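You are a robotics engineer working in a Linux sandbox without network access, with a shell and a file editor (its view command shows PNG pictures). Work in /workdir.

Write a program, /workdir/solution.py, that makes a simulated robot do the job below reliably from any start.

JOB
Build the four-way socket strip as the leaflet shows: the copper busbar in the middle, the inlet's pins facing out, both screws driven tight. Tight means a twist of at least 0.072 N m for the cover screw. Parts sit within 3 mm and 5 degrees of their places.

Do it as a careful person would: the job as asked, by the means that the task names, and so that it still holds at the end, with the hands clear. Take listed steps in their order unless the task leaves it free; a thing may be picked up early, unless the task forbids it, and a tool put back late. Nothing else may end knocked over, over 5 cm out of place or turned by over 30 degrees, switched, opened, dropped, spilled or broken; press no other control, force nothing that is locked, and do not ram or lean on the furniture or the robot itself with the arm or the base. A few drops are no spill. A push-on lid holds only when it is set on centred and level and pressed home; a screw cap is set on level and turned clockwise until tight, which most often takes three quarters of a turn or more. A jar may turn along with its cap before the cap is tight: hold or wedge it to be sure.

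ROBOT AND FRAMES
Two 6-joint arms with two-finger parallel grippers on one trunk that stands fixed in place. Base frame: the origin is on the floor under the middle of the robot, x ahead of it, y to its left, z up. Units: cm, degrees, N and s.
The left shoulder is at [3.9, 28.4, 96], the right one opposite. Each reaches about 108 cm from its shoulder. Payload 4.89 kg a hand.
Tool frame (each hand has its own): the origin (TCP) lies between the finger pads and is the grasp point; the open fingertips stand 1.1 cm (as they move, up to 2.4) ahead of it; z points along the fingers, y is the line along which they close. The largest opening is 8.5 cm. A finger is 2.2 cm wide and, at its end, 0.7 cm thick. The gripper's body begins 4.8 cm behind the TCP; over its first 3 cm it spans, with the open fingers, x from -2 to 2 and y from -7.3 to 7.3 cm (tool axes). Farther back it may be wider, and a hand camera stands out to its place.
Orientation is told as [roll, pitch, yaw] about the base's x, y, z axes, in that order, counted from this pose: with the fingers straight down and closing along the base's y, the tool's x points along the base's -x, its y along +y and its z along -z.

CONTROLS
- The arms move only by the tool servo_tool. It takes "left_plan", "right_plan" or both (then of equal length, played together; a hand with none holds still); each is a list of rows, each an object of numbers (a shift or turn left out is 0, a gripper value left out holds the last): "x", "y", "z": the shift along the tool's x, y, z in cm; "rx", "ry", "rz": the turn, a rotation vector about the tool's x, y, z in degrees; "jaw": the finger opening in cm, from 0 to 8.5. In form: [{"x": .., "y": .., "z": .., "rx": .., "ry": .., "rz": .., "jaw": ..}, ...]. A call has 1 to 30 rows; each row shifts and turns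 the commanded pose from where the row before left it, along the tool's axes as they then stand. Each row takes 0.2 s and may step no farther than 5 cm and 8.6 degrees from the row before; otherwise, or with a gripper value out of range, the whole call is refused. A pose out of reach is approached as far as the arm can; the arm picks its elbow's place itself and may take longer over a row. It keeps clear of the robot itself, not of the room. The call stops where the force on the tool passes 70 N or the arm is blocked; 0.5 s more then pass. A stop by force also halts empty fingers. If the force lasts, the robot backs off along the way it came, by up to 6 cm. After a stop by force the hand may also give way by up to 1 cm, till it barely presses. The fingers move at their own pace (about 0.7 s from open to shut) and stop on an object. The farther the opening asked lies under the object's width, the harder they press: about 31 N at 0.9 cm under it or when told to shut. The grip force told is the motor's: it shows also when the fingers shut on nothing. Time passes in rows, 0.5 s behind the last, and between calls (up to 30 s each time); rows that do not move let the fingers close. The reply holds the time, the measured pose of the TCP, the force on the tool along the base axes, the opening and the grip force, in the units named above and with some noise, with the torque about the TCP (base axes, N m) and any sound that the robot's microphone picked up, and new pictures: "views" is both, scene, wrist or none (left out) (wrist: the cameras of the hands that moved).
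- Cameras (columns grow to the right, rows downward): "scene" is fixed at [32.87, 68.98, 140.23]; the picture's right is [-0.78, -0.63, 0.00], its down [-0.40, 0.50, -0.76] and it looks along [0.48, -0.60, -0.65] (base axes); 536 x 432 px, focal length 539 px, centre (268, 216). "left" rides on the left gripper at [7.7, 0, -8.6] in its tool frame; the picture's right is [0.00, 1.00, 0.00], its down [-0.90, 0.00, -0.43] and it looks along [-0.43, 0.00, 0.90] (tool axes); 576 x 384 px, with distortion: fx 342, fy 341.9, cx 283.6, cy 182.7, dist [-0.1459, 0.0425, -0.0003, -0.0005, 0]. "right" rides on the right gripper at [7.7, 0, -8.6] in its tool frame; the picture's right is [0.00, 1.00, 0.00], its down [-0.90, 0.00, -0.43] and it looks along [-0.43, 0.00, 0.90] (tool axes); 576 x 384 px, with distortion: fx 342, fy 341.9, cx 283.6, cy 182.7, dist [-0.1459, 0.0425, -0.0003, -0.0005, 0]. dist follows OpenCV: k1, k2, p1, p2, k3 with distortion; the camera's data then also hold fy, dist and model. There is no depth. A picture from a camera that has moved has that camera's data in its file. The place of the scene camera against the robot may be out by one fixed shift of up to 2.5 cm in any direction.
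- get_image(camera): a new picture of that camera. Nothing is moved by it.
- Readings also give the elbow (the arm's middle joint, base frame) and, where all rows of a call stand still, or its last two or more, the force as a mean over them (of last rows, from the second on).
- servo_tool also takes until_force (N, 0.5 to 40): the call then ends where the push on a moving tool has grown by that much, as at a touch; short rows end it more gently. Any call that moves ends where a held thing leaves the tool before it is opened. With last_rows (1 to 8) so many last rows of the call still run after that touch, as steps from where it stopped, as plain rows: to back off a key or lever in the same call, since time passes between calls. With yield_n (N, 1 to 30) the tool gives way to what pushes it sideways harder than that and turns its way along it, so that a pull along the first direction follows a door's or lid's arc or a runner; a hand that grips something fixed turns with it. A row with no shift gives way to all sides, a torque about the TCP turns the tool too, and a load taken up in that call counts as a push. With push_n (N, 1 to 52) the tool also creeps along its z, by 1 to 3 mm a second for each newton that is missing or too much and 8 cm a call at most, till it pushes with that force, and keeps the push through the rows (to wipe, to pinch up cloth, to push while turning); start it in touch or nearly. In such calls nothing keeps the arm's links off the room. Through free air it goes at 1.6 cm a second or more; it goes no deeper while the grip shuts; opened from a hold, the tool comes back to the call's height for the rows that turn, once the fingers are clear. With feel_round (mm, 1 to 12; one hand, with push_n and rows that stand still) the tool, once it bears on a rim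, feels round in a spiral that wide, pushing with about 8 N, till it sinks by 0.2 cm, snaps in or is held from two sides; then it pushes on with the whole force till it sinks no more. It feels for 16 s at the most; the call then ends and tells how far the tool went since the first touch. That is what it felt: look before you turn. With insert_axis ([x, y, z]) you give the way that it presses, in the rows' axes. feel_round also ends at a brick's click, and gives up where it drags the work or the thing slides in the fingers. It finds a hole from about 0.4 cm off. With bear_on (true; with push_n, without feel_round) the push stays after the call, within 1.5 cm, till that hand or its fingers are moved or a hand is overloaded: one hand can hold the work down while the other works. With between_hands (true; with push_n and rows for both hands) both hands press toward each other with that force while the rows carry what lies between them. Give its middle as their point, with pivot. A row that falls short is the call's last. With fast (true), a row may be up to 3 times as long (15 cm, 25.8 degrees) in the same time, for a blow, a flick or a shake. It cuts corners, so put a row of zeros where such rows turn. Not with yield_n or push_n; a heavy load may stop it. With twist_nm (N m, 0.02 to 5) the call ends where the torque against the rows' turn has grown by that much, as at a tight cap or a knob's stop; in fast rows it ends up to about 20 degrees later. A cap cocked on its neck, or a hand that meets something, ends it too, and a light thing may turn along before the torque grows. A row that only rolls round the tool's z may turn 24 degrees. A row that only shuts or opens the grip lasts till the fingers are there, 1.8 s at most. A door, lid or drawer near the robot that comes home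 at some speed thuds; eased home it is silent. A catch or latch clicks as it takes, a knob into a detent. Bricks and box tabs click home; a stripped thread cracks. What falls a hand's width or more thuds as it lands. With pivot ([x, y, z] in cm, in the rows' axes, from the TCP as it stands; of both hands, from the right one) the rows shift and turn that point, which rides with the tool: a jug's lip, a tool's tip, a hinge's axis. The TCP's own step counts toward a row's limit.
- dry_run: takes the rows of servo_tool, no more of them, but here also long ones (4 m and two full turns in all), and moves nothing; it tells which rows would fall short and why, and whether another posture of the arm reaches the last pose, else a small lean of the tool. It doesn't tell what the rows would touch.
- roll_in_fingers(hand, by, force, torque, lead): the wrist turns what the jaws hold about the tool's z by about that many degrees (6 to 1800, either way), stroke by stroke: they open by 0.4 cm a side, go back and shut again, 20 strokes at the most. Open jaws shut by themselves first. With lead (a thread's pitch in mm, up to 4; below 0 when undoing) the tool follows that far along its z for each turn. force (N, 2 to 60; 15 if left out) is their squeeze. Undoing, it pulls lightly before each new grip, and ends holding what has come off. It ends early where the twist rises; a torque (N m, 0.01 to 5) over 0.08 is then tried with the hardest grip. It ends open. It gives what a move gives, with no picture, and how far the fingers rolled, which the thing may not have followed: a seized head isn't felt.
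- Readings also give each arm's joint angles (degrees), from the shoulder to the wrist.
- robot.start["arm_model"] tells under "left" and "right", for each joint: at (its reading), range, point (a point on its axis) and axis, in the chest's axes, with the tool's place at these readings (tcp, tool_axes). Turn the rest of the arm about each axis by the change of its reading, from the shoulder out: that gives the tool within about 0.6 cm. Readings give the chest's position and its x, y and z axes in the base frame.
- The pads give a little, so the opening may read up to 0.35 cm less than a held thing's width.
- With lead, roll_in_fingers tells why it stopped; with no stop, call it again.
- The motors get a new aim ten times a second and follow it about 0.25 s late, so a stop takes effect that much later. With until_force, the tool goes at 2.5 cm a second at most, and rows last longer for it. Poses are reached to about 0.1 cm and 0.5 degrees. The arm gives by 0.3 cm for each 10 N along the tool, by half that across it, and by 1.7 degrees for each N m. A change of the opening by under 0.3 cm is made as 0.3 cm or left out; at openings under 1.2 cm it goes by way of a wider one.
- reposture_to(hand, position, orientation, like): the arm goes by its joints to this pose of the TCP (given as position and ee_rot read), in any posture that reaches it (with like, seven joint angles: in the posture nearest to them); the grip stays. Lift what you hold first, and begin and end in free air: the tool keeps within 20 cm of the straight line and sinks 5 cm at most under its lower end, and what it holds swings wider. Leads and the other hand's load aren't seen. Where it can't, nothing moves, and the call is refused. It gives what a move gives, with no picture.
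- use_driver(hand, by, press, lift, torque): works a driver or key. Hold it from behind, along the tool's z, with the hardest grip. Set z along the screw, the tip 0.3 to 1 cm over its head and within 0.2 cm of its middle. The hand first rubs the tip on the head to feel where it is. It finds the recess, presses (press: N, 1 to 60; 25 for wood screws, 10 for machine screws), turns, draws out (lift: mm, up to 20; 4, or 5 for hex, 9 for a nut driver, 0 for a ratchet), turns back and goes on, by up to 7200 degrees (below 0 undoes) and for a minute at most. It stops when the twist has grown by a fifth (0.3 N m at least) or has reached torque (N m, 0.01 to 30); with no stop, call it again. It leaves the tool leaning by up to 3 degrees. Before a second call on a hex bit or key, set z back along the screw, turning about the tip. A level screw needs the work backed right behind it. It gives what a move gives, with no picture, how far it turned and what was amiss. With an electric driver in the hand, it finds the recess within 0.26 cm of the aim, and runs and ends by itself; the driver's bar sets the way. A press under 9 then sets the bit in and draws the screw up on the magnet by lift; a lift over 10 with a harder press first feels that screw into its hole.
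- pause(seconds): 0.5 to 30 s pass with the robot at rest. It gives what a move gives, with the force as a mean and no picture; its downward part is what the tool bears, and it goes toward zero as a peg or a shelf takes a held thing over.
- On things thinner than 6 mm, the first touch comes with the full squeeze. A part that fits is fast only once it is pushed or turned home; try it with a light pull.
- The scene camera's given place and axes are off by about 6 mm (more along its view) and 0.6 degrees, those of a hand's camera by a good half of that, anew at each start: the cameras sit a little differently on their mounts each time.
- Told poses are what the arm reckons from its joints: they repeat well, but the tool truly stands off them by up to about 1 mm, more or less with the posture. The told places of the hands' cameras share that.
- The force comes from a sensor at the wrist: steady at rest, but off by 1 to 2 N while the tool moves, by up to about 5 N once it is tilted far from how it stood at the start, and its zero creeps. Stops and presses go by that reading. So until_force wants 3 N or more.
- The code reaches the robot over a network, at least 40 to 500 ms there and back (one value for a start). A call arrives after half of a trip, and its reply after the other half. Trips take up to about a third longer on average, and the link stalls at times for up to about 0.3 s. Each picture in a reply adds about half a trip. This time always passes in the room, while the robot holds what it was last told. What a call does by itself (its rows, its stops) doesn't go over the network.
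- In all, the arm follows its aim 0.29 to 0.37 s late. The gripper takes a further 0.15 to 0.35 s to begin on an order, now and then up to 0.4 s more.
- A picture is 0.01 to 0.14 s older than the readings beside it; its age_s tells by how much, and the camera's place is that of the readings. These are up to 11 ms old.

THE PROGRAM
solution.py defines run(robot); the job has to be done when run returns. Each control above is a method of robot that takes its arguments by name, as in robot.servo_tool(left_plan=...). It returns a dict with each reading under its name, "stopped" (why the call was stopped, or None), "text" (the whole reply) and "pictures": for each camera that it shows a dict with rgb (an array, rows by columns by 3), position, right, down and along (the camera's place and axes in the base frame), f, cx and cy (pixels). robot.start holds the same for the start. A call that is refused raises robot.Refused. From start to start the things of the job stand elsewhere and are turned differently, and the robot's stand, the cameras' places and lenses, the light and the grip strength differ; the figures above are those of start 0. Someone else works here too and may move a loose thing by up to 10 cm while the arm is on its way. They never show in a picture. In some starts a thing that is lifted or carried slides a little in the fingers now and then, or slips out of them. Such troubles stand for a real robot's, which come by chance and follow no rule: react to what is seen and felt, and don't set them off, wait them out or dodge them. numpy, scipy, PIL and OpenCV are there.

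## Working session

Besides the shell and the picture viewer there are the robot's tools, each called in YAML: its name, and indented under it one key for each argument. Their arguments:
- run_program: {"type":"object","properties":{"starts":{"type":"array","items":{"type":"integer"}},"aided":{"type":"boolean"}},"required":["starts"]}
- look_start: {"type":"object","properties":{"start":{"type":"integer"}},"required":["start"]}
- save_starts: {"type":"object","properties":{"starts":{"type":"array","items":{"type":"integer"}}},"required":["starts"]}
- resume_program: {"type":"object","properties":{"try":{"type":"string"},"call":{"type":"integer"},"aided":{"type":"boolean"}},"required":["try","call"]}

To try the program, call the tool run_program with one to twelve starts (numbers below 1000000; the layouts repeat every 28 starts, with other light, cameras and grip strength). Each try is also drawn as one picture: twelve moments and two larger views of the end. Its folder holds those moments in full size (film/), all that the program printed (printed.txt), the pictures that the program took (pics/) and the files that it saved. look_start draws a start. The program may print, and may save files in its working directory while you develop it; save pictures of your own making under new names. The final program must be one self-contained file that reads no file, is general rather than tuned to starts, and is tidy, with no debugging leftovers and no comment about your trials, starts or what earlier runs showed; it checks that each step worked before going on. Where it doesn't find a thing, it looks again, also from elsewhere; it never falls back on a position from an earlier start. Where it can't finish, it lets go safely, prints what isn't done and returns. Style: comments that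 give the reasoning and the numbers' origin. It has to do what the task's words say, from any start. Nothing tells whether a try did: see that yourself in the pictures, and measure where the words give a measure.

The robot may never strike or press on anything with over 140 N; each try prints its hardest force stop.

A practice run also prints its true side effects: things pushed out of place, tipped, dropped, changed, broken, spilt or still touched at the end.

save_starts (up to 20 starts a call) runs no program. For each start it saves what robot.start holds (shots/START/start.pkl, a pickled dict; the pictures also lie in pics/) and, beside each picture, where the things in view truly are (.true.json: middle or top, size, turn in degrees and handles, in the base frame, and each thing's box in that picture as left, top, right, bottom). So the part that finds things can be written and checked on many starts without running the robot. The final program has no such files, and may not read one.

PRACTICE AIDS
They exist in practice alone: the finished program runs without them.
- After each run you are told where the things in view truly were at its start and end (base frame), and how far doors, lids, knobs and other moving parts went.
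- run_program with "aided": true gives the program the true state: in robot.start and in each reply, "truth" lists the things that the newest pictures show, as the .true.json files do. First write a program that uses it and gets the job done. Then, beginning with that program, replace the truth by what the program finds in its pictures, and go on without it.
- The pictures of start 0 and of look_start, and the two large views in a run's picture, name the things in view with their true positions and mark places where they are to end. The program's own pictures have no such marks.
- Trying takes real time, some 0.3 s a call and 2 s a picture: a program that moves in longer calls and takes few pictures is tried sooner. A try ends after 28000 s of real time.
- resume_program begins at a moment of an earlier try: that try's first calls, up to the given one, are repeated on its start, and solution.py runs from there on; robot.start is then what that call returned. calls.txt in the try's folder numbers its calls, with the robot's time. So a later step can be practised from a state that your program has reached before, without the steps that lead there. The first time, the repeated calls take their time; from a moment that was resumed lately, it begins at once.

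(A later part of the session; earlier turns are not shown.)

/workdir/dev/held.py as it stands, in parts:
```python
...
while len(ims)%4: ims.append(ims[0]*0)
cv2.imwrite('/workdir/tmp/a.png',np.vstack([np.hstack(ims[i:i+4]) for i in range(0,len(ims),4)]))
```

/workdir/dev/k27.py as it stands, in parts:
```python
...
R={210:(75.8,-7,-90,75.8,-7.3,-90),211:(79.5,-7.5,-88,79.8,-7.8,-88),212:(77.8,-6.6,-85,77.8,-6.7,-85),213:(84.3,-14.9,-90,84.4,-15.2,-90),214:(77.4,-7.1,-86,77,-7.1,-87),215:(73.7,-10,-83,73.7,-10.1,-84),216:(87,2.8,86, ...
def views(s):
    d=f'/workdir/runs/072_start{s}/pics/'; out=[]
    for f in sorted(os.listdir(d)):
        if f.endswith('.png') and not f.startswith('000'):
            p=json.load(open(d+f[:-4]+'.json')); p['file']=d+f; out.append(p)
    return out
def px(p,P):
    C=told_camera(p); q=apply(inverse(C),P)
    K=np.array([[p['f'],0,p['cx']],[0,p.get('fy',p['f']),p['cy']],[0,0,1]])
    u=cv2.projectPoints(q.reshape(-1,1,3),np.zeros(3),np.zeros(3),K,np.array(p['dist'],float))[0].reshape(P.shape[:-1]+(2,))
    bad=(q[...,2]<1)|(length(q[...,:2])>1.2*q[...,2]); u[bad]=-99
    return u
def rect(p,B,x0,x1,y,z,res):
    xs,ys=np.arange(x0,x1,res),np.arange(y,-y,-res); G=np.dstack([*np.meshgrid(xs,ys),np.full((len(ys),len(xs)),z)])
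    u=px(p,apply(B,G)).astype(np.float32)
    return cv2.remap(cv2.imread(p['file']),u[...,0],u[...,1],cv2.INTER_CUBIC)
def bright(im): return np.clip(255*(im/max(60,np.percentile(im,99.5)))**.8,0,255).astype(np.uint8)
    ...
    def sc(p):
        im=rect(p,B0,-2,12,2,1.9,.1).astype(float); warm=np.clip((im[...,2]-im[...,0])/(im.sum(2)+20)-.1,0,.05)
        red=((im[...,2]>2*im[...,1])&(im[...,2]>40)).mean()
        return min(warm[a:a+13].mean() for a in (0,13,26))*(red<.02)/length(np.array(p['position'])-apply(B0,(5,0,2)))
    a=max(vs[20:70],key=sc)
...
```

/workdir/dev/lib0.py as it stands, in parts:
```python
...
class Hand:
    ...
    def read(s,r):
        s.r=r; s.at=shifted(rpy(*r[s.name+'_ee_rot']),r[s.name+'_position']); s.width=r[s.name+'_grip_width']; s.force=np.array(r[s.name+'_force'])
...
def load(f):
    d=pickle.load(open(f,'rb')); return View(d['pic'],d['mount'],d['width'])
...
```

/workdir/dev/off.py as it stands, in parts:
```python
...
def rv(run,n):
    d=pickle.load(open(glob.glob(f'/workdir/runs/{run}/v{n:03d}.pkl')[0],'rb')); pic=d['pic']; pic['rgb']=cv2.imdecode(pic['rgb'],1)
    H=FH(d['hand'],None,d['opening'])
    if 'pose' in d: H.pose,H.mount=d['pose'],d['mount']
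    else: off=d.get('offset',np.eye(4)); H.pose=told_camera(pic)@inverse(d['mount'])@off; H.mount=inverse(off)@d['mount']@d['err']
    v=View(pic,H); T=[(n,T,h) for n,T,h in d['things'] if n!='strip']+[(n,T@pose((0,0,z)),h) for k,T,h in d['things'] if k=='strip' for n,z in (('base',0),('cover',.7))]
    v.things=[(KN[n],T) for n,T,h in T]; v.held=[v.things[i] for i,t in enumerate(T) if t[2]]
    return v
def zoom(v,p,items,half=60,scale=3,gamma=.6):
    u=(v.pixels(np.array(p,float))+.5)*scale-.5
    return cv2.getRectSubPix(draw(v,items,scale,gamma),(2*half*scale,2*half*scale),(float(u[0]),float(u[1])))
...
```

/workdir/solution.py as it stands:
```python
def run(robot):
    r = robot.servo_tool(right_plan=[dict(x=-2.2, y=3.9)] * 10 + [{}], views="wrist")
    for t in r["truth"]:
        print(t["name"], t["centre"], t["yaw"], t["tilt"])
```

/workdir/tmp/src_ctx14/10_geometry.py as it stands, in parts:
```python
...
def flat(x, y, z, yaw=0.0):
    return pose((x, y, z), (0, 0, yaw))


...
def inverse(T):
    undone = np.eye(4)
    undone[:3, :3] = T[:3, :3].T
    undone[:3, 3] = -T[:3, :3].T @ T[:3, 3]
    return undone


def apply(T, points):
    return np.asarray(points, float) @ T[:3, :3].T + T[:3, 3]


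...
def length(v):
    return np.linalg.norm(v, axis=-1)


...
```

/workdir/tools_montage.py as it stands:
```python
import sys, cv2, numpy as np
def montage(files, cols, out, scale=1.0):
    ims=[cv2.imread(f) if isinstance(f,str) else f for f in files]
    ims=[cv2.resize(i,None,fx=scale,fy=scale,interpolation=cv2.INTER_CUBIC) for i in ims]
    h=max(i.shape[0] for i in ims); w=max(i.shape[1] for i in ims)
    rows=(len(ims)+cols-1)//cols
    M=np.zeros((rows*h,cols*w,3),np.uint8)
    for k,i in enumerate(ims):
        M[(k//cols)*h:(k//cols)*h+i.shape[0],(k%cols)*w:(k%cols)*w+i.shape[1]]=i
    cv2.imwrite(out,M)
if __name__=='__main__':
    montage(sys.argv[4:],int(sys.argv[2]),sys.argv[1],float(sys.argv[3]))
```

resume_program:
  try: "072_start216"
  call: 747
  aided: true

```text
start 216: the program ran to its end; ended at 2294 s after 1 calls; force stops 0; side effects: none; picture: runs/074_start216/film.png
truly, at the start (base frame, cm): strip base middle [87.0, 2.8, 75.7], turned 86.0 degrees; brass busbar middle [75.5, 34.3, 75.2], turned -95.0 degrees; copper busbar middle [82.7, 33.7, 75.2], turned -95.0 degrees; brass busbar middle [79.1, 34.0, 75.2], turned -95.0 degrees; socket insert middle [70.9, 8.5, 75.1], turned -155.0 degrees; safety shutter middle [71.6, -34.6, 74.5], turned 175.0 degrees; socket insert middle [106.1, 20.2, 75.1], turned 160.0 degrees; safety shutter middle [77.5, -45.6, 74.5], turned -49.0 degrees; socket insert middle [78.1, 9.4, 75.1], turned -92.0 degrees; safety shutter middle [72.5, -6.7, 74.5], turned -154.0 degrees; socket insert middle [91.9, 42.2, 75.1], turned -177.0 degrees; safety shutter middle [81.3, -31.6, 74.5], turned -61.0 degrees; power inlet middle [76.6, -37.1, 75.2], turned -93.0 degrees; overload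 cutout middle [71.9, -17.5, 75.8], turned -123.0 degrees; surge block middle [79.0, -6.4, 75.1], turned -3.0 degrees; rocker unit middle [75.7, 2.0, 75.9], turned -79.0 degrees
truly, at the end (base frame, cm): strip base middle [75.0, -8.9, 75.7], turned 87.0 degrees; brass busbar middle [76.7, -4.2, 75.2], turned -94.0 degrees; copper busbar middle [75.3, -4.1, 75.2], turned -93.0 degrees; brass busbar middle [73.9, -4.0, 75.2], turned -93.0 degrees; socket insert middle [75.4, -1.9, 75.5], turned -93.0 degrees; socket insert middle [75.1, -6.3, 75.5], turned 86.0 degrees; socket insert middle [75.7, 2.5, 75.5], turned -93.0 degrees; safety shutter middle [75.1, -6.3, 76.9], turned -94.0 degrees; safety shutter middle [74.8, -10.7, 76.9], turned -93.0 degrees; power inlet middle [74.1, -23.8, 75.6], turned 87.0 degrees; overload cutout middle [75.6, -21.1, 76.2], turned -93.0 degrees; rocker unit middle [74.5, -18.0, 76.3], turned -93.0 degrees; pilot lens middle [76.3, -15.2, 76.2], turned 77.0 degrees; strip cover middle [74.9, -8.9, 76.2], turned 87.0 degrees; cover screw middle [74.6, -15.1, 76.9], turned 56.0 degrees; cover screw middle [75.9, 5.8, 76.9], turned -152.0 degrees
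strip base [75.0, -8.9, 75.7] 87.0 0
brass busbar [76.7, -4.2, 75.2] -94.0 0
copper busbar [75.3, -4.1, 75.2] -93.0 0
brass busbar [73.9, -4.0, 75.2] -93.0 0
socket insert [75.4, -1.9, 75.5] -93.0 0
safety shutter [75.5, -1.9, 76.9] -93.0 0
socket insert [75.1, -6.3, 75.5] 86.0 0
safety shutter [75.7, 2.5, 76.9] -93.0 0
socket insert [75.7, 2.5, 75.5] -93.0 0
safety shutter [75.1, -6.3, 76.9] -94.0 0
socket insert [74.9, -10.7, 75.5] 87.0 0
safety shutter [74.8, -10.7, 76.9] -93.0 0
power inlet [74.1, -23.8, 75.6] 87.0 0
overload cutout [75.6, -21.1, 76.2] -93.0 0
surge block [73.0, -20.9, 75.5] -93.0 0
rocker unit [74.5, -18.0, 76.3] -93.0 0
```

```bash
cd /workdir && cp tmp/final_v2.py solution.py && grep -l "insert is not in the jaws" runs/*/printed.txt
```

```text
runs/017_start0/printed.txt
runs/067_start201/printed.txt
runs/067_start202/printed.txt
runs/067_start208/printed.txt
runs/067_start209/printed.txt
runs/072_start210/printed.txt
runs/072_start211/printed.txt
runs/072_start219/printed.txt
```

```bash
cd /workdir
export OMP_NUM_THREADS=1 OPENBLAS_NUM_THREADS=1; cat > dev/k28.py <<'E'
src=open('/workdir/dev/k27.py').read(); exec(src[:src.index('rows=[]')])
s=214; r=R[s]; vs=views(s); B1=flat(r[3],r[4],74,r[5])
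def bare(p):
    im=rect(p,B1,10.5,12.3,1,3.3,.1).astype(float); return ((im[...,2]>1.6*im[...,1])&(im[...,2]>30)).mean()>.8
c=[p for p in vs if bare(p)]
print([p['file'][-13:] for p in c])
c.sort(key=lambda p:length(np.array(p['position'])-apply(B1,(9,0,3))))
ims=[]
for p in c[:8]:
    u=px(p,apply(B1,np.array([[9.2,0,3.3]])))[0]
    im=cv2.resize(cv2.getRectSubPix(cv2.imread(p['file']),(190,190),(float(u[0]),float(u[1]))),None,fx=2.5,fy=2.5,interpolation=cv2.INTER_CUBIC)
    v=(px(p,apply(B1,np.array([[11.4,2.6,3.3]])))[0]-u+95)*2.5; im=bright(im); cv2.circle(im,(int(v[0]),int(v[1])),5,(0,255,255),-1)
    ims.append(im)
montage(ims,4,'/workdir/tmp/a.png')
E
python3 dev/k28.py
```

```text
['444_right.png', '454_right.png', '456_right.png', '458_right.png', '591_right.png', '593_right.png', '601_right.png', '603_right.png']
```

View /workdir/tmp/a.png

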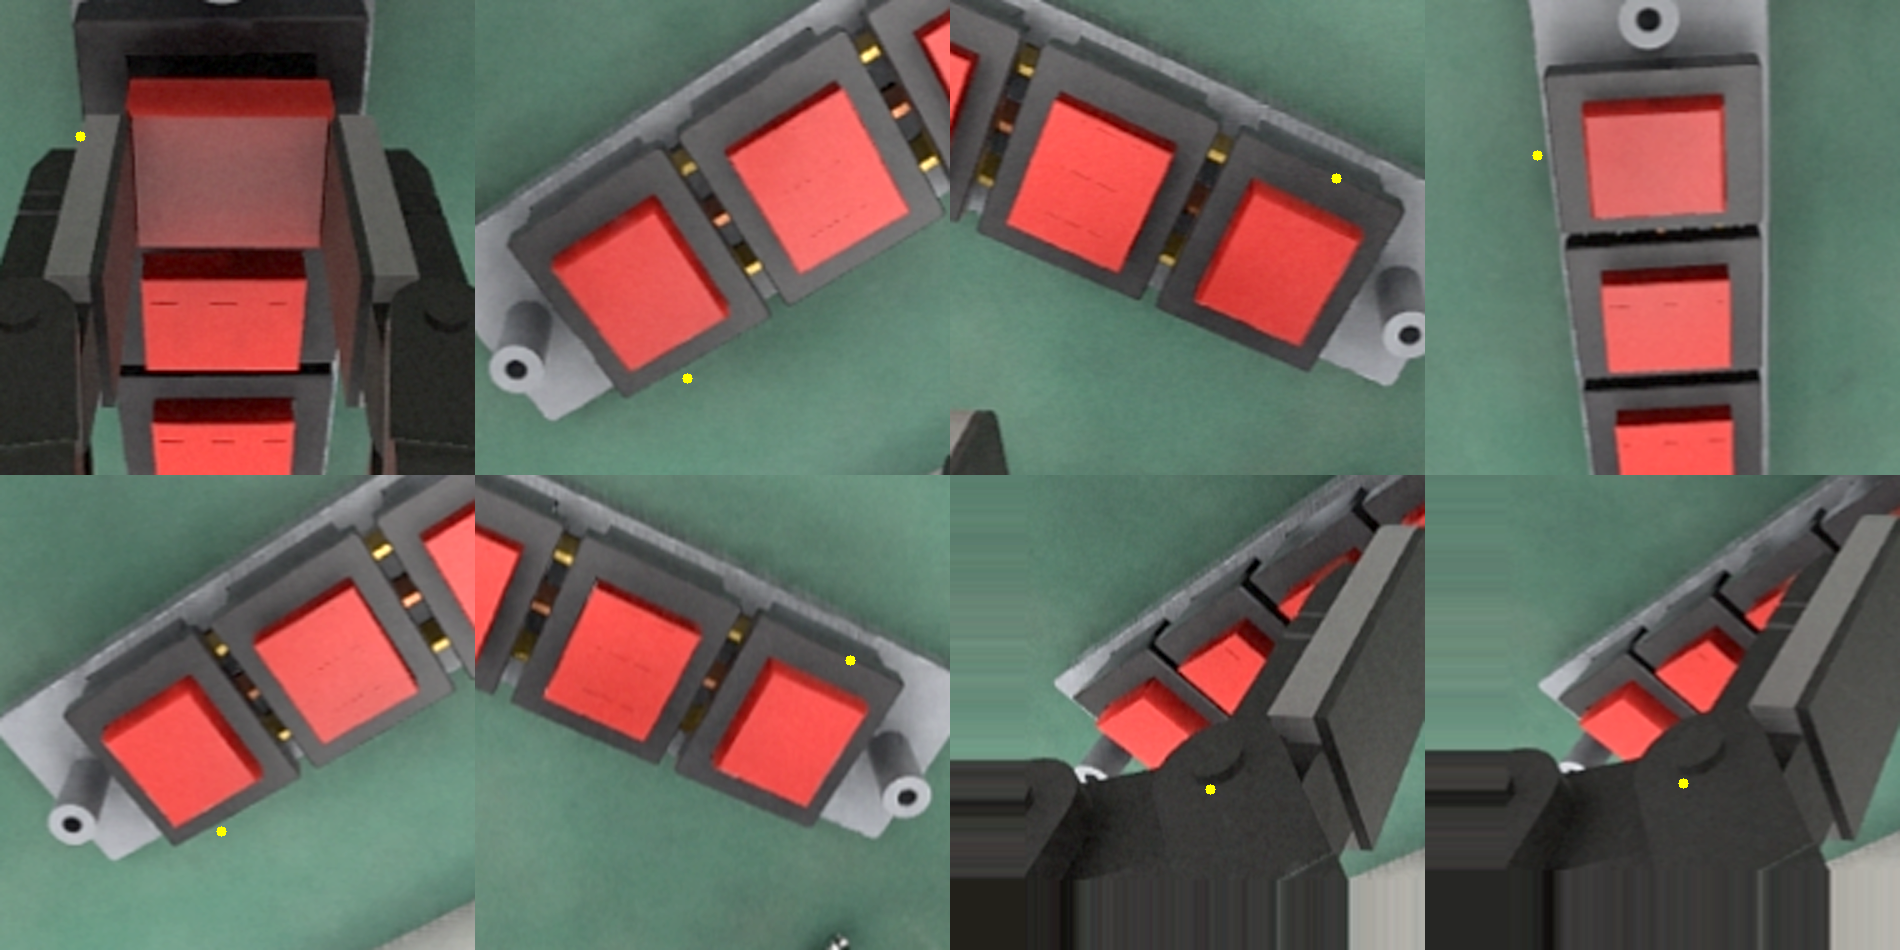

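```bash
cd /workdir && export OMP_NUM_THREADS=1 OPENBLAS_NUM_THREADS=1; ls -d runs/*/v100.pkl | wc -l; cat > dev/k29.py <<'E'
exec(open('/workdir/dev/off.py').read())
ims=[]
for run in ('058_start100','058_start111','058_start54'):
    got=[]
    for f in sorted(glob.glob(f'/workdir/runs/{run}/v*.pkl')):
        d=pickle.load(open(f,'rb'))
        for n,T,h in d['things']:
            if n=='surge block':
                cam=d['pose']@d['mount']; q=apply(inverse(cam)@T,SURGE_BLOCK.middle)
                if 0<q[2]<19 and abs(q[0])<.6*q[2] and -.45*q[2]<q[1]<.3*q[2]: got.append((q[2],int(f[-7:-4]),T))
    got.sort(key=lambda g:g[0])
    for z,n,T in got[:6]:
        v=rv(run,n); im=zoom(v,apply(T,SURGE_BLOCK.middle),[],half=45,scale=3,gamma=.55); ims.append(im)
    ims+=[np.zeros_like(ims[0])]*(6-len(got[:6]))
montage(ims,6,'/workdir/tmp/a.png')
E
python3 dev/k29.py; cat src/40_views.py
```

```text
49


# ---------------------------------------------------------------------------------------------
# Seeing: models are laid over the hand cameras' pictures and pulled onto the edges there
# ---------------------------------------------------------------------------------------------

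# Spreads (shifts, then turns) by which a fit may move a thing.
ON_BENCH = (1, 1, 0.005, 0.01, 0.01, 20)
ANY_POSE = (1, 1, 1, 15, 15, 20)


def tip_reach(opening):
    """How far the fingertips stand ahead of the TCP; they swing on links 5.7 cm long."""
    return 2.4 - 5.7 + math.sqrt(5.7 ** 2 - ((opening - 1.3) / 2) ** 2)


def finger_boxes(opening, margin=0.0):
    """Pads, their backings, knuckles and links in the tool frame, as the other hand sees them."""
    tip = tip_reach(opening)
    boxes = [(2.2, 0, 0.7, 3.75, 0), (1.6, 0.7, 1.35, 3.75, 0.55), (3, 0, 3.3, 6, 3.7), (4, 1, 3.9, 11, 5.6)]
    return [(oblong(width + 2 * margin, outer - inner + 2 * margin, 0, side * (opening + inner + outer) / 2),
             tip - back - margin, tip - front + margin)
            for width, inner, outer, back, front in boxes for side in (-1, 1)]


class View:
    """A picture of a hand's camera.

    The camera's place is reckoned from the tool's, so that the two share their errors.
    """

    def __init__(self, picture, hand):
        self.picture, self.hand, self.tool = picture, hand, hand.pose
        self.fingers = Solid(finger_boxes(hand.opening + 0.3, 0.15) + [(oblong(4.4, 9), -9, -4.4)])
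        self.image = cv2.GaussianBlur(picture["rgb"].astype(np.float32), (0, 0), 0.7)
        self.height, self.width = self.image.shape[:2]
        self.colours = self._colour_cells()
        background = cv2.medianBlur(picture["rgb"], 31)  # wipes out what is as thin as a screw
        self.stands_out = np.clip(length(np.log((self.image + 8) / (background + 8.0))) / 0.25, 0, 1)

    def _colour_cells(self):
        red, green, blue = np.moveaxis(np.log(self.image + 8), 2, 0)
        colour = np.dstack([red - green, blue - green, (red + green + blue) / 3])
        mat = (colour[..., 0] < -0.2) & (colour[..., 1] < 0.1) & (green > 3.6)
        usual = np.median(colour[mat], axis=0) if mat.sum() > 500 else np.array([-0.35, -0.14, 4.5])
        mat &= (np.abs(colour - usual) < (0.15, 0.1, 0.8)).all(2)
        # Shadows and glare change slowly over the bench, so the mat's brightness is taken locally.
        sums = cv2.blur(np.dstack([mat * (colour[..., 2] - usual[2]), mat]), (121, 121))
        colour -= usual
        colour[..., 2] -= sums[..., 0] / (sums[..., 1] + 0.02)
        cell = np.round((colour - COLOUR_LOW) / COLOUR_STEP).astype(int)
        return np.ravel_multi_index(np.moveaxis(cell, 2, 0), COLOUR_CELLS, mode="clip").astype(np.int32)

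    @property
    def camera(self):
        return self.tool @ self.hand.mount

    def pixels(self, points):
        seen = apply(inverse(self.camera), points)
        x, y = np.moveaxis(seen[..., :2] / np.maximum(seen[..., 2:], 0.1), -1, 0)
        k1, k2, p1, p2, k3 = self.picture["dist"]
        r = np.minimum(x * x + y * y, 2.0)  # the lens model only holds as far as the corners
        radial = 1 + r * (k1 + r * (k2 + r * k3))
        u = x * radial + 2 * p1 * x * y + p2 * (r + 2 * x * x)
        v = y * radial + 2 * p2 * x * y + p1 * (r + 2 * y * y)
        return np.stack([self.picture["f"] * u + self.picture["cx"], self.picture["fy"] * v + self.picture["cy"]], -1)

    def shows(self, points, others=()):
        """Which points lie in the picture with neither the fingers nor `others` in front."""
        pixels = self.pixels(points)
        shown = ((pixels > 4) & (pixels < (self.width - 5, self.height - 5))).all(1)
        for solid, T in [(self.fingers, self.tool), *others]:
            back = inverse(T)
            shown[shown] = ~solid.hides(apply(back, points[shown]), apply(back, self.camera[:3, 3]))
        return shown

    def covered_by(self, others):
        """Mask of the pixels that belong to these things, with a seam of 2 pixels."""
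        mask = np.zeros((self.height, self.width), np.uint8)
        for solid, T in others:
            for corners in solid.corners:
                a, b = np.split(apply(T, corners), 2)
                for part in np.linspace(0, 0.75, 4):  # in pieces, since the lens bends long edges
                    ring = np.vstack([c + share * (np.roll(c, 1, 0) - c)
                                      for c in (a, b) for share in (part, part + 0.25)])
                    cv2.fillConvexPoly(mask, cv2.convexHull(np.round(self.pixels(ring)).astype(np.int32)), 1)
        return cv2.dilate(mask, np.ones((5, 5), np.uint8)) > 0

    def paint_at(self, pixels, paint):
        """How well these pixels go with a paint. Steel is told from white and grey by being on thin things only."""
        u, v = np.moveaxis(np.round(pixels).astype(int), -1, 0)
        at = np.clip(v, 0, self.height - 1), np.clip(u, 0, self.width - 1)
        return PAINT_TABLE[paint, self.colours[at]] * np.where(paint == PAINT_NUMBER["steel"], self.stands_out[at], 1)

    def shades_at(self, pixels):
        """The logarithms of red, green and blue at a table of pixels."""
        return np.log(cv2.remap(self.image, pixels.astype(np.float32), None, cv2.INTER_LINEAR) + 8)


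class Edges:
    """The edge points of a shape that one view shows, about three pixels apart."""

    def __init__(self, view, shape, T, others=()):
        self.view, self.shape = view, shape
        eye = apply(inverse(T), view.camera[:3, 3])
        self.pixels_per_cm = view.picture["f"] / length(eye - shape.middle)
        index, outline = shape.facing(eye, self.pixels_per_cm * shape.SPACING / 2.5)
        shown = view.shows(apply(T, shape.points[index]), others)
        self.index, self.outline = index[shown], outline[shown]

    def match(self, T, reach, by_paint=False):
        """Seeks each point's edge up to `reach` pixels across it.

        By paint, only the outline is sought, as the place where the thing's colour ends: that is
        coarse, but is not led astray by other edges. Returns the points, the pixels that each moves
        across its edge per cm of shift, the pixels that it has to move, and how sure that is.
        """
        view, shape, index = self.view, self.shape, self.index
        points = apply(T, shape.points[index])
        at = view.pixels(points)
        rates = np.stack([view.pixels(points + 0.01 * axis) - at for axis in AXES], -1) / 0.01 @ T[:3, :3]
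        along = unit(np.einsum("npk,nk->np", rates, shape.tangents[index]))
        across = np.c_[-along[:, 1], along[:, 0]]
        rate = np.einsum("npk,np->nk", rates, across)
        outward = np.where(self.outline[:, None], (shape.face1 + shape.face2)[index], shape.brighter[index])
        side = np.sign((rate * outward).sum(1))[:, None]
        # A rounded edge's outline lies inside that of a sharp one.
        inset = sum(np.abs((rate * face[index]).sum(1)) for face in (shape.face1, shape.face2)) - length(rate)
        at = at - (shape.ROUNDING * inset * (self.outline & ~shape.smooth[index]))[:, None] * side * across
        steps = np.arange(-reach - 1, reach + 1.1, 0.5)
        lines = at[:, None] + steps[:, None] * across[:, None]
        lines = np.stack([lines + k * along[:, None] for k in (-1, 0, 1)]).astype(np.float32)
        paint = shape.paint[index, None]
        just_inside = at[:, None] - side[..., None] * across[:, None] * [[0.8], [1.6], [2.6]]
        self.painted = view.paint_at(just_inside, paint).max(1)
        if by_paint:
            profile = ndimage.gaussian_filter1d(view.paint_at(lines, paint).mean(0), 1.5, axis=1)
            slope = np.maximum(-side * (profile[:, 2:] - profile[:, :-2]), 0) * self.outline[:, None] * 50
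        else:
            profile = sum(cv2.remap(view.image, line, None, cv2.INTER_CUBIC) for line in lines) / 3
            change = profile[:, 2:] - profile[:, :-2]
            hole = (side != 0) & ~self.outline[:, None]  # a hole is darker than its rim
            slope = np.where(hole, np.maximum(side * change.sum(2) / math.sqrt(3), 0), length(change))
        before, slope, after, steps = slope[:, :-2], slope[:, 1:-1], slope[:, 2:], steps[2:-2]
        peak = (slope >= before) & (slope > after)
        best = np.arange(len(index)), np.argmax(peak * np.sqrt(slope) * np.exp(-0.5 * (steps / reach) ** 2), axis=1)
        between = 0.5 * (before - after)[best] / np.minimum((before - 2 * slope + after)[best], -1e-6)
        sure = peak[best] * np.clip((slope[best] - 2) / 8, 0, 1)  # the grain makes slopes of about 2
        return points, rate @ T[:3, :3].T, steps[best[1]] + 0.5 * np.clip(between, -1, 1), sure


def pose_rates(points, rate, frame):
    """Pixels per cm and per degree when the points shift and turn in the given frame."""
    turn = np.radians(np.cross(points - frame[:3, 3], rate))
    return np.hstack([rate @ frame[:3, :3], turn @ frame[:3, :3]])


def robust_step(rates, misses, sure, reach, spread, so_far, worth=150):
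    """Least squares that discounts stray edges and holds the sum of the steps to `spread`."""
    stiffness = 1 / np.square(spread)
    sure = sure * min(1, worth / len(sure))  # neighbouring points err alike, so more tell no more
    step = np.zeros(len(spread))
    for _ in range(5):
        weight = sure / (1 + ((misses - rates @ step) / (0.25 * reach)) ** 2)
        step = np.linalg.solve(rates.T @ (rates * weight[:, None]) + np.diag(stiffness),
                               rates.T @ (weight * misses) - stiffness * so_far)
    return step


def fit(shape, T, views, spread=ON_BENCH, others=(), doubt=0.0, frame=None):
    """The pose near T in which the shape lies on the pictures' edges, and how well, from 0 to 1.

    `doubt` is how many cm T may be off. `spread` is told in `frame`, or about the shape's middle.
    """
    frame = pose(apply(T, shape.middle)) if frame is None else frame
    rounds = [(doubt * share, True) for share in (1, 1, 0.6, 0.4) if doubt]
    rounds += [(0.15, False), (0.1, False), (0, False), (0, False)]
    so_far, edges = np.zeros(6), []
    for number, (slack, by_paint) in enumerate(rounds):
        if number % 2 == 0:
            edges = [e for e in (Edges(view, shape, T, others) for view in views) if len(e.index) > 8]
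        if not edges:
            return T, 0.0
        reach = max(2, min(25, round(slack * max(e.pixels_per_cm for e in edges))))
        points, rate, misses, sure = map(np.concatenate, zip(*[e.match(T, reach, by_paint) for e in edges]))
        step = robust_step(pose_rates(points, rate, frame), misses, sure, reach, spread, so_far)
        T = frame @ pose(step[:3], step[3:]) @ inverse(frame) @ T
        frame = frame @ pose(step[:3])
        so_far += step
    outline = np.concatenate([e.outline for e in edges])
    found = sure / (1 + (misses / np.maximum(0.9, 0.045 * length(rate))) ** 4)
    painted = np.concatenate([e.painted for e in edges])
    return T, float(np.average(np.where(outline, found * painted, found), weights=np.where(outline, 1, 0.5)))


def fit_in_jaws(shape, T, view, others, pads):
    """Like `fit` for a held thing. The `pads` square it, but it may be off along their x, or have slid down.

    Seen from so near, a dark thing's colours tell little, so it is judged by its edges alone, and
    most by those that a shift would have moved. One view hardly tells the two kinds of shift apart
    in a small thing, so a slide has to fit clearly better.
    """
    across, down = (0.1, 0.05, 0.01, 0.03, 0.05, 0.1), (0.01, 0.05, 0.1, 0.03, 0.05, 0.1)
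    starts = [(x * X, across) for x in (0, -0.15, 0.15, -0.3, 0.3)]
    starts += [(z * UP, down) for z in np.arange(0.2, min(2.7, np.ptp(shape.hull[:, 2]) - 0.3), 0.2)]
    if shape is SCREW:  # its head is too short to be squared well, and a slide along its length does no harm
        starts = [(0 * X, (0.02, 0.05, 0.01, 0.03, 0.05, 3))]
    if shape is DRIVER:  # it is seen end on, so that a shift across would be taken for a slide along it
        pads, starts = T, [(-z * UP, (0.005, 0.005, 0.1, 0.01, 0.01, 3)) for z in np.arange(-0.4, 2.7, 0.2)]
    fits = [(0.0, T, 0.0)]
    for shift, spread in starts:
        found, _ = fit(shape, shifted(T, pads[:3, :3] @ shift), [view], spread, others, frame=pads)
        edges = Edges(view, shape, found, others)
        if len(edges.index) > 8:
            _, rate, misses, sure = edges.match(found, 3)
            weights = np.abs(rate @ view.camera[:3, 1]) + 0.3 * length(rate)
            quality = np.average(sure * (np.abs(misses) < 1.5), weights=weights)
            x, _, z = np.abs((found - T)[:3, 3] @ pads[:3, :3])
            fits.append((quality - 0.5 * x - min(0.5 * z, 0.1), found, quality))
    return max(fits, key=lambda found: found[0])[1:]


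def mark_contrast(kind, T, views, others):
    """How plainly a kind's marks show at T: about 0.1 if they are missing, over 0.4 if they are there."""
    contrasts, weights = [0.25], [0.5]  # what is told of marks that are out of sight
    for view in views:
        eye = apply(inverse(T), view.camera[:3, 3])
        facing = T @ flat(0, 0, 0, math.degrees(math.atan2(eye[1], eye[0]))) if kind is SCREW else T
        points = apply(facing, kind.marks)
        pixels = view.pixels(points)
        shades = view.shades_at(pixels)
        sharp = np.clip(length(pixels[:, 1] - pixels[:, 2]) / 2 - 2.5, 0, 1)  # the blur is about three pixels wide
        contrasts += [*length(shades[:, 1:] - shades[:, :1]).min(1)]
        weights += [*sharp * view.shows(points[:, 0], [(kind, facing), *others])]
    return np.average(contrasts, weights=weights)


def find_head(hole, views):
    """Seeks a screw's head over a hole in the cover, as a circle that is darker than the white around it.

    Gives the middle of the head's underside in the hole's frame, and how plainly it shows, from 0 to 1.
    """
    places = np.mgrid[-0.9:0.91:0.06, -0.9:0.91:0.06, -0.2:1.6:0.06].reshape(3, -1).T
    circle, plain = disc(2, corners=24), 0
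    for view in views:
        middles = view.pixels(apply(hole, places))[:, None]
        radius = 0.44 * view.picture["f"] / length((view.camera - hole)[:3, 3])
        inside, outside = (view.shades_at(middles + (radius + step) * circle).mean(2) for step in (-1.5, 1.5))
        plain += np.sqrt(np.clip((outside - inside) / 0.3, 0, 1)).mean(1) / len(views)
    return places[np.argmax(plain)], plain.max()


def right_way_round(kind, T, views, others):
    """T, or the pose with half a turn more on the bench if the marks show clearly better there."""
    other = turned(T, 180 * UP, apply(T, kind.middle))
    if len(kind.marks) and mark_contrast(kind, other, views, others) > mark_contrast(kind, T, views, others) + 0.1:
        return other
    return T


def calibrate(hand, shape, T, views):
    """Corrects the camera's mount so that all views put the shape in one place.

    The arm errs by up to 1 mm with its posture, so each view may shift the shape by that much.
    """
    spread = (1, 1, 0.001, 0.01, 0.01, 5) + (0.5, 0.5, 0.8, 0.6, 0.6, 0.6) + (0.15,) * 3 * len(views)
    so_far = np.zeros(len(spread))
    for reach, by_paint in [(25, True), (20, True), (12, True), (8, True), (5, False), (3, False)] + 3 * [(2, False)]:
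        matches = []
        for view, own, shift in zip(views, np.eye(len(views)), so_far[12:].reshape(-1, 3)):
            edges = Edges(view, shape, shifted(T, shift))
            if len(edges.index) > 8:
                points, rate, misses, sure = edges.match(shifted(T, shift), reach, by_paint)
                rates = [pose_rates(points, rate, T), -pose_rates(points, rate, view.camera), np.kron(own, rate)]
                matches.append((np.hstack(rates), misses, sure))
        rates, misses, sure = map(np.concatenate, zip(*matches))
        step = robust_step(rates, misses, sure, reach, spread, so_far, 900)
        T = T @ pose(step[:3], step[3:6])
        hand.mount = hand.mount @ pose(step[6:9], step[9:12])
        so_far += step


def grid_over(area, cell):
    return np.stack(np.meshgrid(np.arange(*area[0], cell), np.arange(*area[1], cell), indexing="ij"), -1)


def paint_signs(views, points, paints, others):
    """Each view's sign of these paints at a grid of points; NaN where it shows `others` or nothing."""
    flat_points = points.reshape(-1, 3)
    signs = np.full((len(views), len(flat_points)), np.nan, np.float32)
    for sign, view in zip(signs, views):
        shown = view.shows(flat_points)
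        pixels = view.pixels(flat_points[shown])
        covered = view.covered_by(others)[tuple(np.round(pixels[:, ::-1].T).astype(int))]
        sign[shown] = np.where(covered, np.nan, np.max([view.paint_at(pixels, paint) for paint in paints], axis=0))
    return signs.reshape(-1, *points.shape[:-1])


def likely_places(kind, rest, size, views, area, floor, others, count):
    """Poses at which the bench, seen from above, shows a patch of that size in that kind's paints.

    `floor` gives the height under points, and NaN where nothing can lie.
    """
    cell = 0.2 if size.min() < 1.5 else 0.3 if size.min() < 5 else 0.5
    grid = grid_over(area, cell)
    level = apply(rest, kind.middle)[2] if kind is SCREW else apply(rest, kind.corners[0])[:, 2].max() - 0.1
    points = np.dstack([grid, np.nan_to_num(floor(grid)) + level])
    signs = paint_signs(views, points, kind.paints, others)
    # What lies at another height shows at other places from view to view, hence the least sign.
    mean = np.nansum(signs, 0) / np.maximum(np.isfinite(signs).sum(0), 1)
    patch = (mean + np.nan_to_num(np.fmin.reduce(signs))).astype(np.float32) / 2
    half = int(length(size) / 2 / cell) + 4
    offsets = cell * np.stack(np.mgrid[-half:half + 1, -half:half + 1], -1)
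    yaws = np.linspace(0, 180, max(6, int(3 * size.max())), endpoint=False)
    answers = []
    for yaw in yaws:
        outside = (np.abs(offsets @ flat(0, 0, 0, yaw)[:2, :2]) - size / 2).max(2) / cell
        inner, rim = np.clip(0.5 - outside, 0, 1), (outside > 1) & (outside < 3.5)
        answers.append(cv2.filter2D(patch, -1, inner / inner.sum() - 0.7 * rim / rim.sum()))
    answer = np.max(answers, 0) * np.isfinite(floor(grid))
    if kind.radius < 3.5:  # print on labels and on the leaflet looks like small parts, but has no mat around it
        mat = np.nan_to_num(np.fmax.reduce(paint_signs(views, points, [PAINT_NUMBER["mat"]], others)), nan=1)
        width = round(max(4.2, math.sqrt(7 * size.prod())) / cell)  # so the thing itself takes a seventh at most
        around = cv2.blur(np.float32((mat > 0.3) | (floor(grid) > BENCH_TOP)), (width, width))
        answer *= np.interp(around, (0.5 if kind is SCREW else 0.3, 0.85), (0, 1))
    places = []
    while len(places) < count and answer.max() > 0.08:
        peak = np.unravel_index(np.argmax(answer), answer.shape)
        places.append(flat(*grid[peak], floor(grid[peak]), yaws[np.argmax([a[peak] for a in answers])]))
        answer[(np.abs((grid - grid[peak]) @ places[-1][:2, :2]) < 0.6 * size + 0.6).all(2)] = 0
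    return places


def mat_around(footprint, size, views, others):
    """The share of bare mat in what the views show closely around a footprint of that size."""
    ring = apply(footprint, [(*point, 0) for a, b, _ in sides(oblong(*size + 1.2)) for point in np.linspace(a, b, 6)])
    signs = [view.paint_at(view.pixels(ring), PAINT_NUMBER["mat"])[view.shows(ring, others)] for view in views]
    return np.mean(np.concatenate([[1.0], *signs]) > 0.08)


def judge(kind, T, views, others):
    """A factor on the quality of a fit at a new place: thin evidence and missing marks count against it."""
    shown = sum(view.shows(apply(T, kind.points[::7]), others).mean() for view in views)
    factor = np.interp(shown, (0.3, 1, 2), (0.3, 0.9, 1))
    if len(kind.marks):
        contrasts = (0.25, 0.4, 0.5) if kind is SCREW else (0.1, 0.25, 0.4)
        factor *= np.interp(mark_contrast(kind, T, views, others), contrasts, (0.4, 0.9, 1))
    return factor


def search(kind, rests, views, area, floor, others, count, spread=ON_BENCH):
    """Fits of that kind at its `count` likeliest places for each way to lie, as (quality, pose).

    Unless it is sought on the bench only, just the things of its own colour are masked.
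    """
    masked = [(other, T) for other, T in others if spread is ON_BENCH or set(other.paints) & set(kind.paints)]
    fits = []
    for rest in rests:
        patch = apply(rest, kind.patch)[:, :2]
        size, rest = np.ptp(patch, axis=0), shifted(rest, np.r_[-(patch.min(0) + patch.max(0)) / 2, 0])
        period = kind.period if abs(rest[2, 2]) > 0.9 else 360
        step = 180 if size.max() > 1.7 * size.min() else 45
        doubts = (0.8, 2.5) if size.min() > 4.9 else (0.8,)  # what stands in a large thing makes its patch lopsided
        for place in likely_places(kind, rest, size, views, area, floor, masked, count):
            near = sorted((view for view in views if view.shows(apply(place, [0.5 * UP]), others)[0]),
                          key=lambda view: length(view.camera[:3, 3] - place[:3, 3]))[:3]
            for yaw, doubt in itertools.product(range(0, period, step), doubts):
                T, quality = fit(kind, place @ flat(0, 0, 0, yaw) @ rest, near, spread, others, doubt)
                if kind.name in (BASE.name, COVER.name) and quality:  # they are sought before the cameras agree
                    quality = np.mean([fit(kind, T, [view], ON_BENCH, others, 0.5)[1] for view in near])
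                if kind is SCREW and spread is ON_BENCH:  # the edges of the leaflet and of labels look like one
                    bare = mat_around(T @ inverse(rest), size, near, [*others, (kind, T)])
                    quality *= np.interp(bare, (0.5, 0.85), (0.2, 1))
                fits.append((quality * judge(kind, T, near, others), T))
    return fits
```

View /workdir/tmp/a.png

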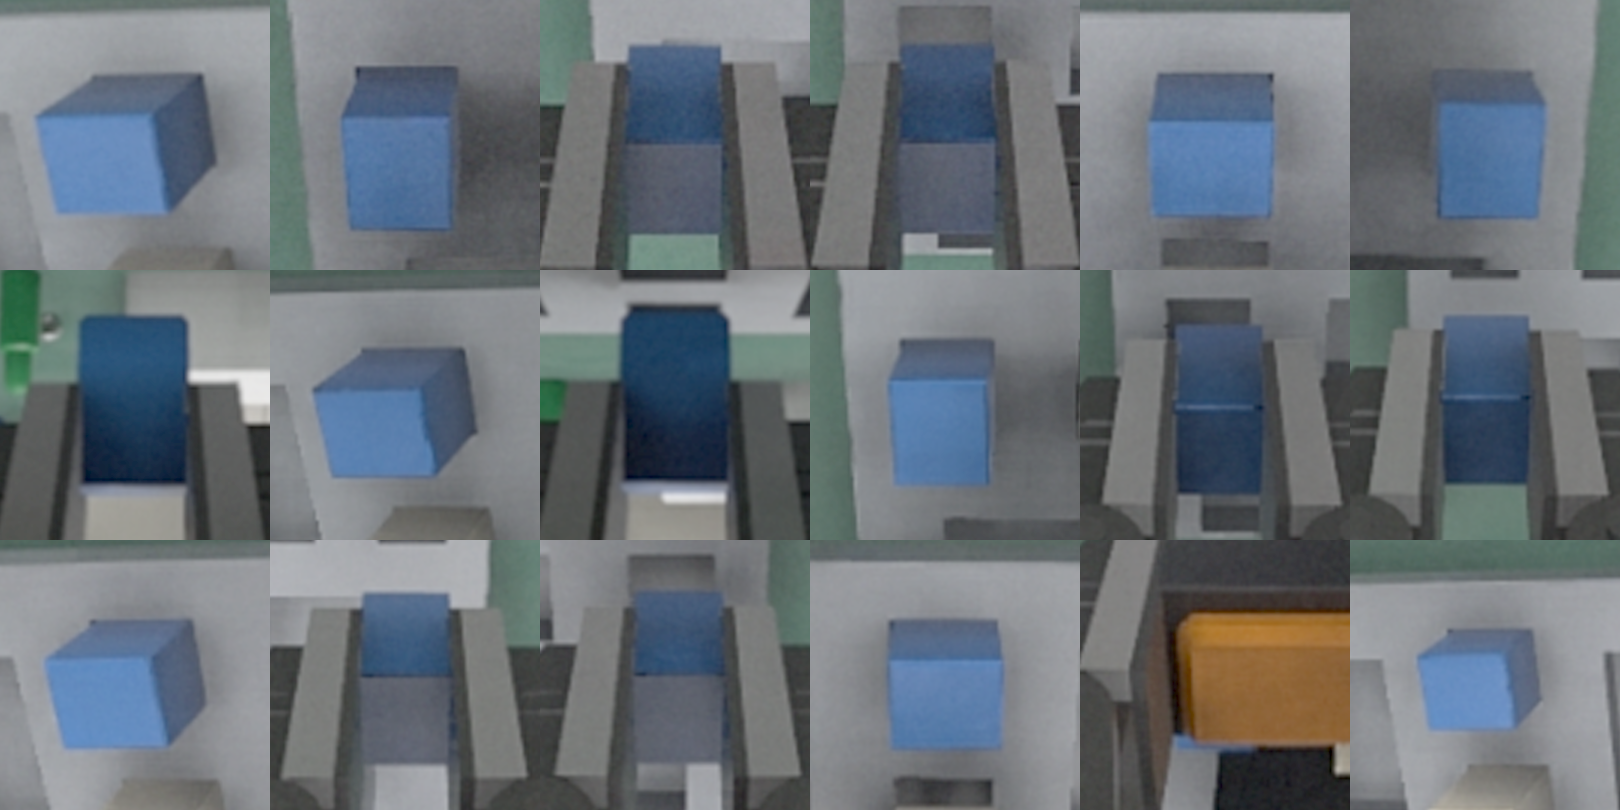

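```bash
cd /workdir && python3 - <<'P'
import os,cv2,numpy as np
from tools_montage import montage
for s in (210,219):
    d=f'runs/072_start{s}/pics/'; fs=[f for f in sorted(os.listdir(d)) if f.endswith('.png') and not f.startswith('000')][38:74]
    ims=[]
    for f in fs:
        im=cv2.resize(cv2.imread(d+f),None,fx=.5,fy=.5,interpolation=cv2.INTER_AREA); im=np.clip(255*(im/255.)**.7,0,255).astype(np.uint8); cv2.putText(im,f[:5],(2,14),0,.5,(0,255,255),1); ims.append(im)
    montage(ims,6,f'tmp/i{s}.png')
P
grep -h "gripped insert" runs/05[1-9]*/log.txt runs/06*/log.txt | awk '{print $7, $6}' | sort | uniq -c | sort -k2,2 -k3,3n | head -40
```

```text
      1 4.00 3.99
      4 4.70 4.66
     18 4.70 4.67
     25 4.70 4.68
     18 4.70 4.69
      4 4.70 4.71
      9 4.70 4.72
     11 4.70 4.73
      4 4.70 4.74
```

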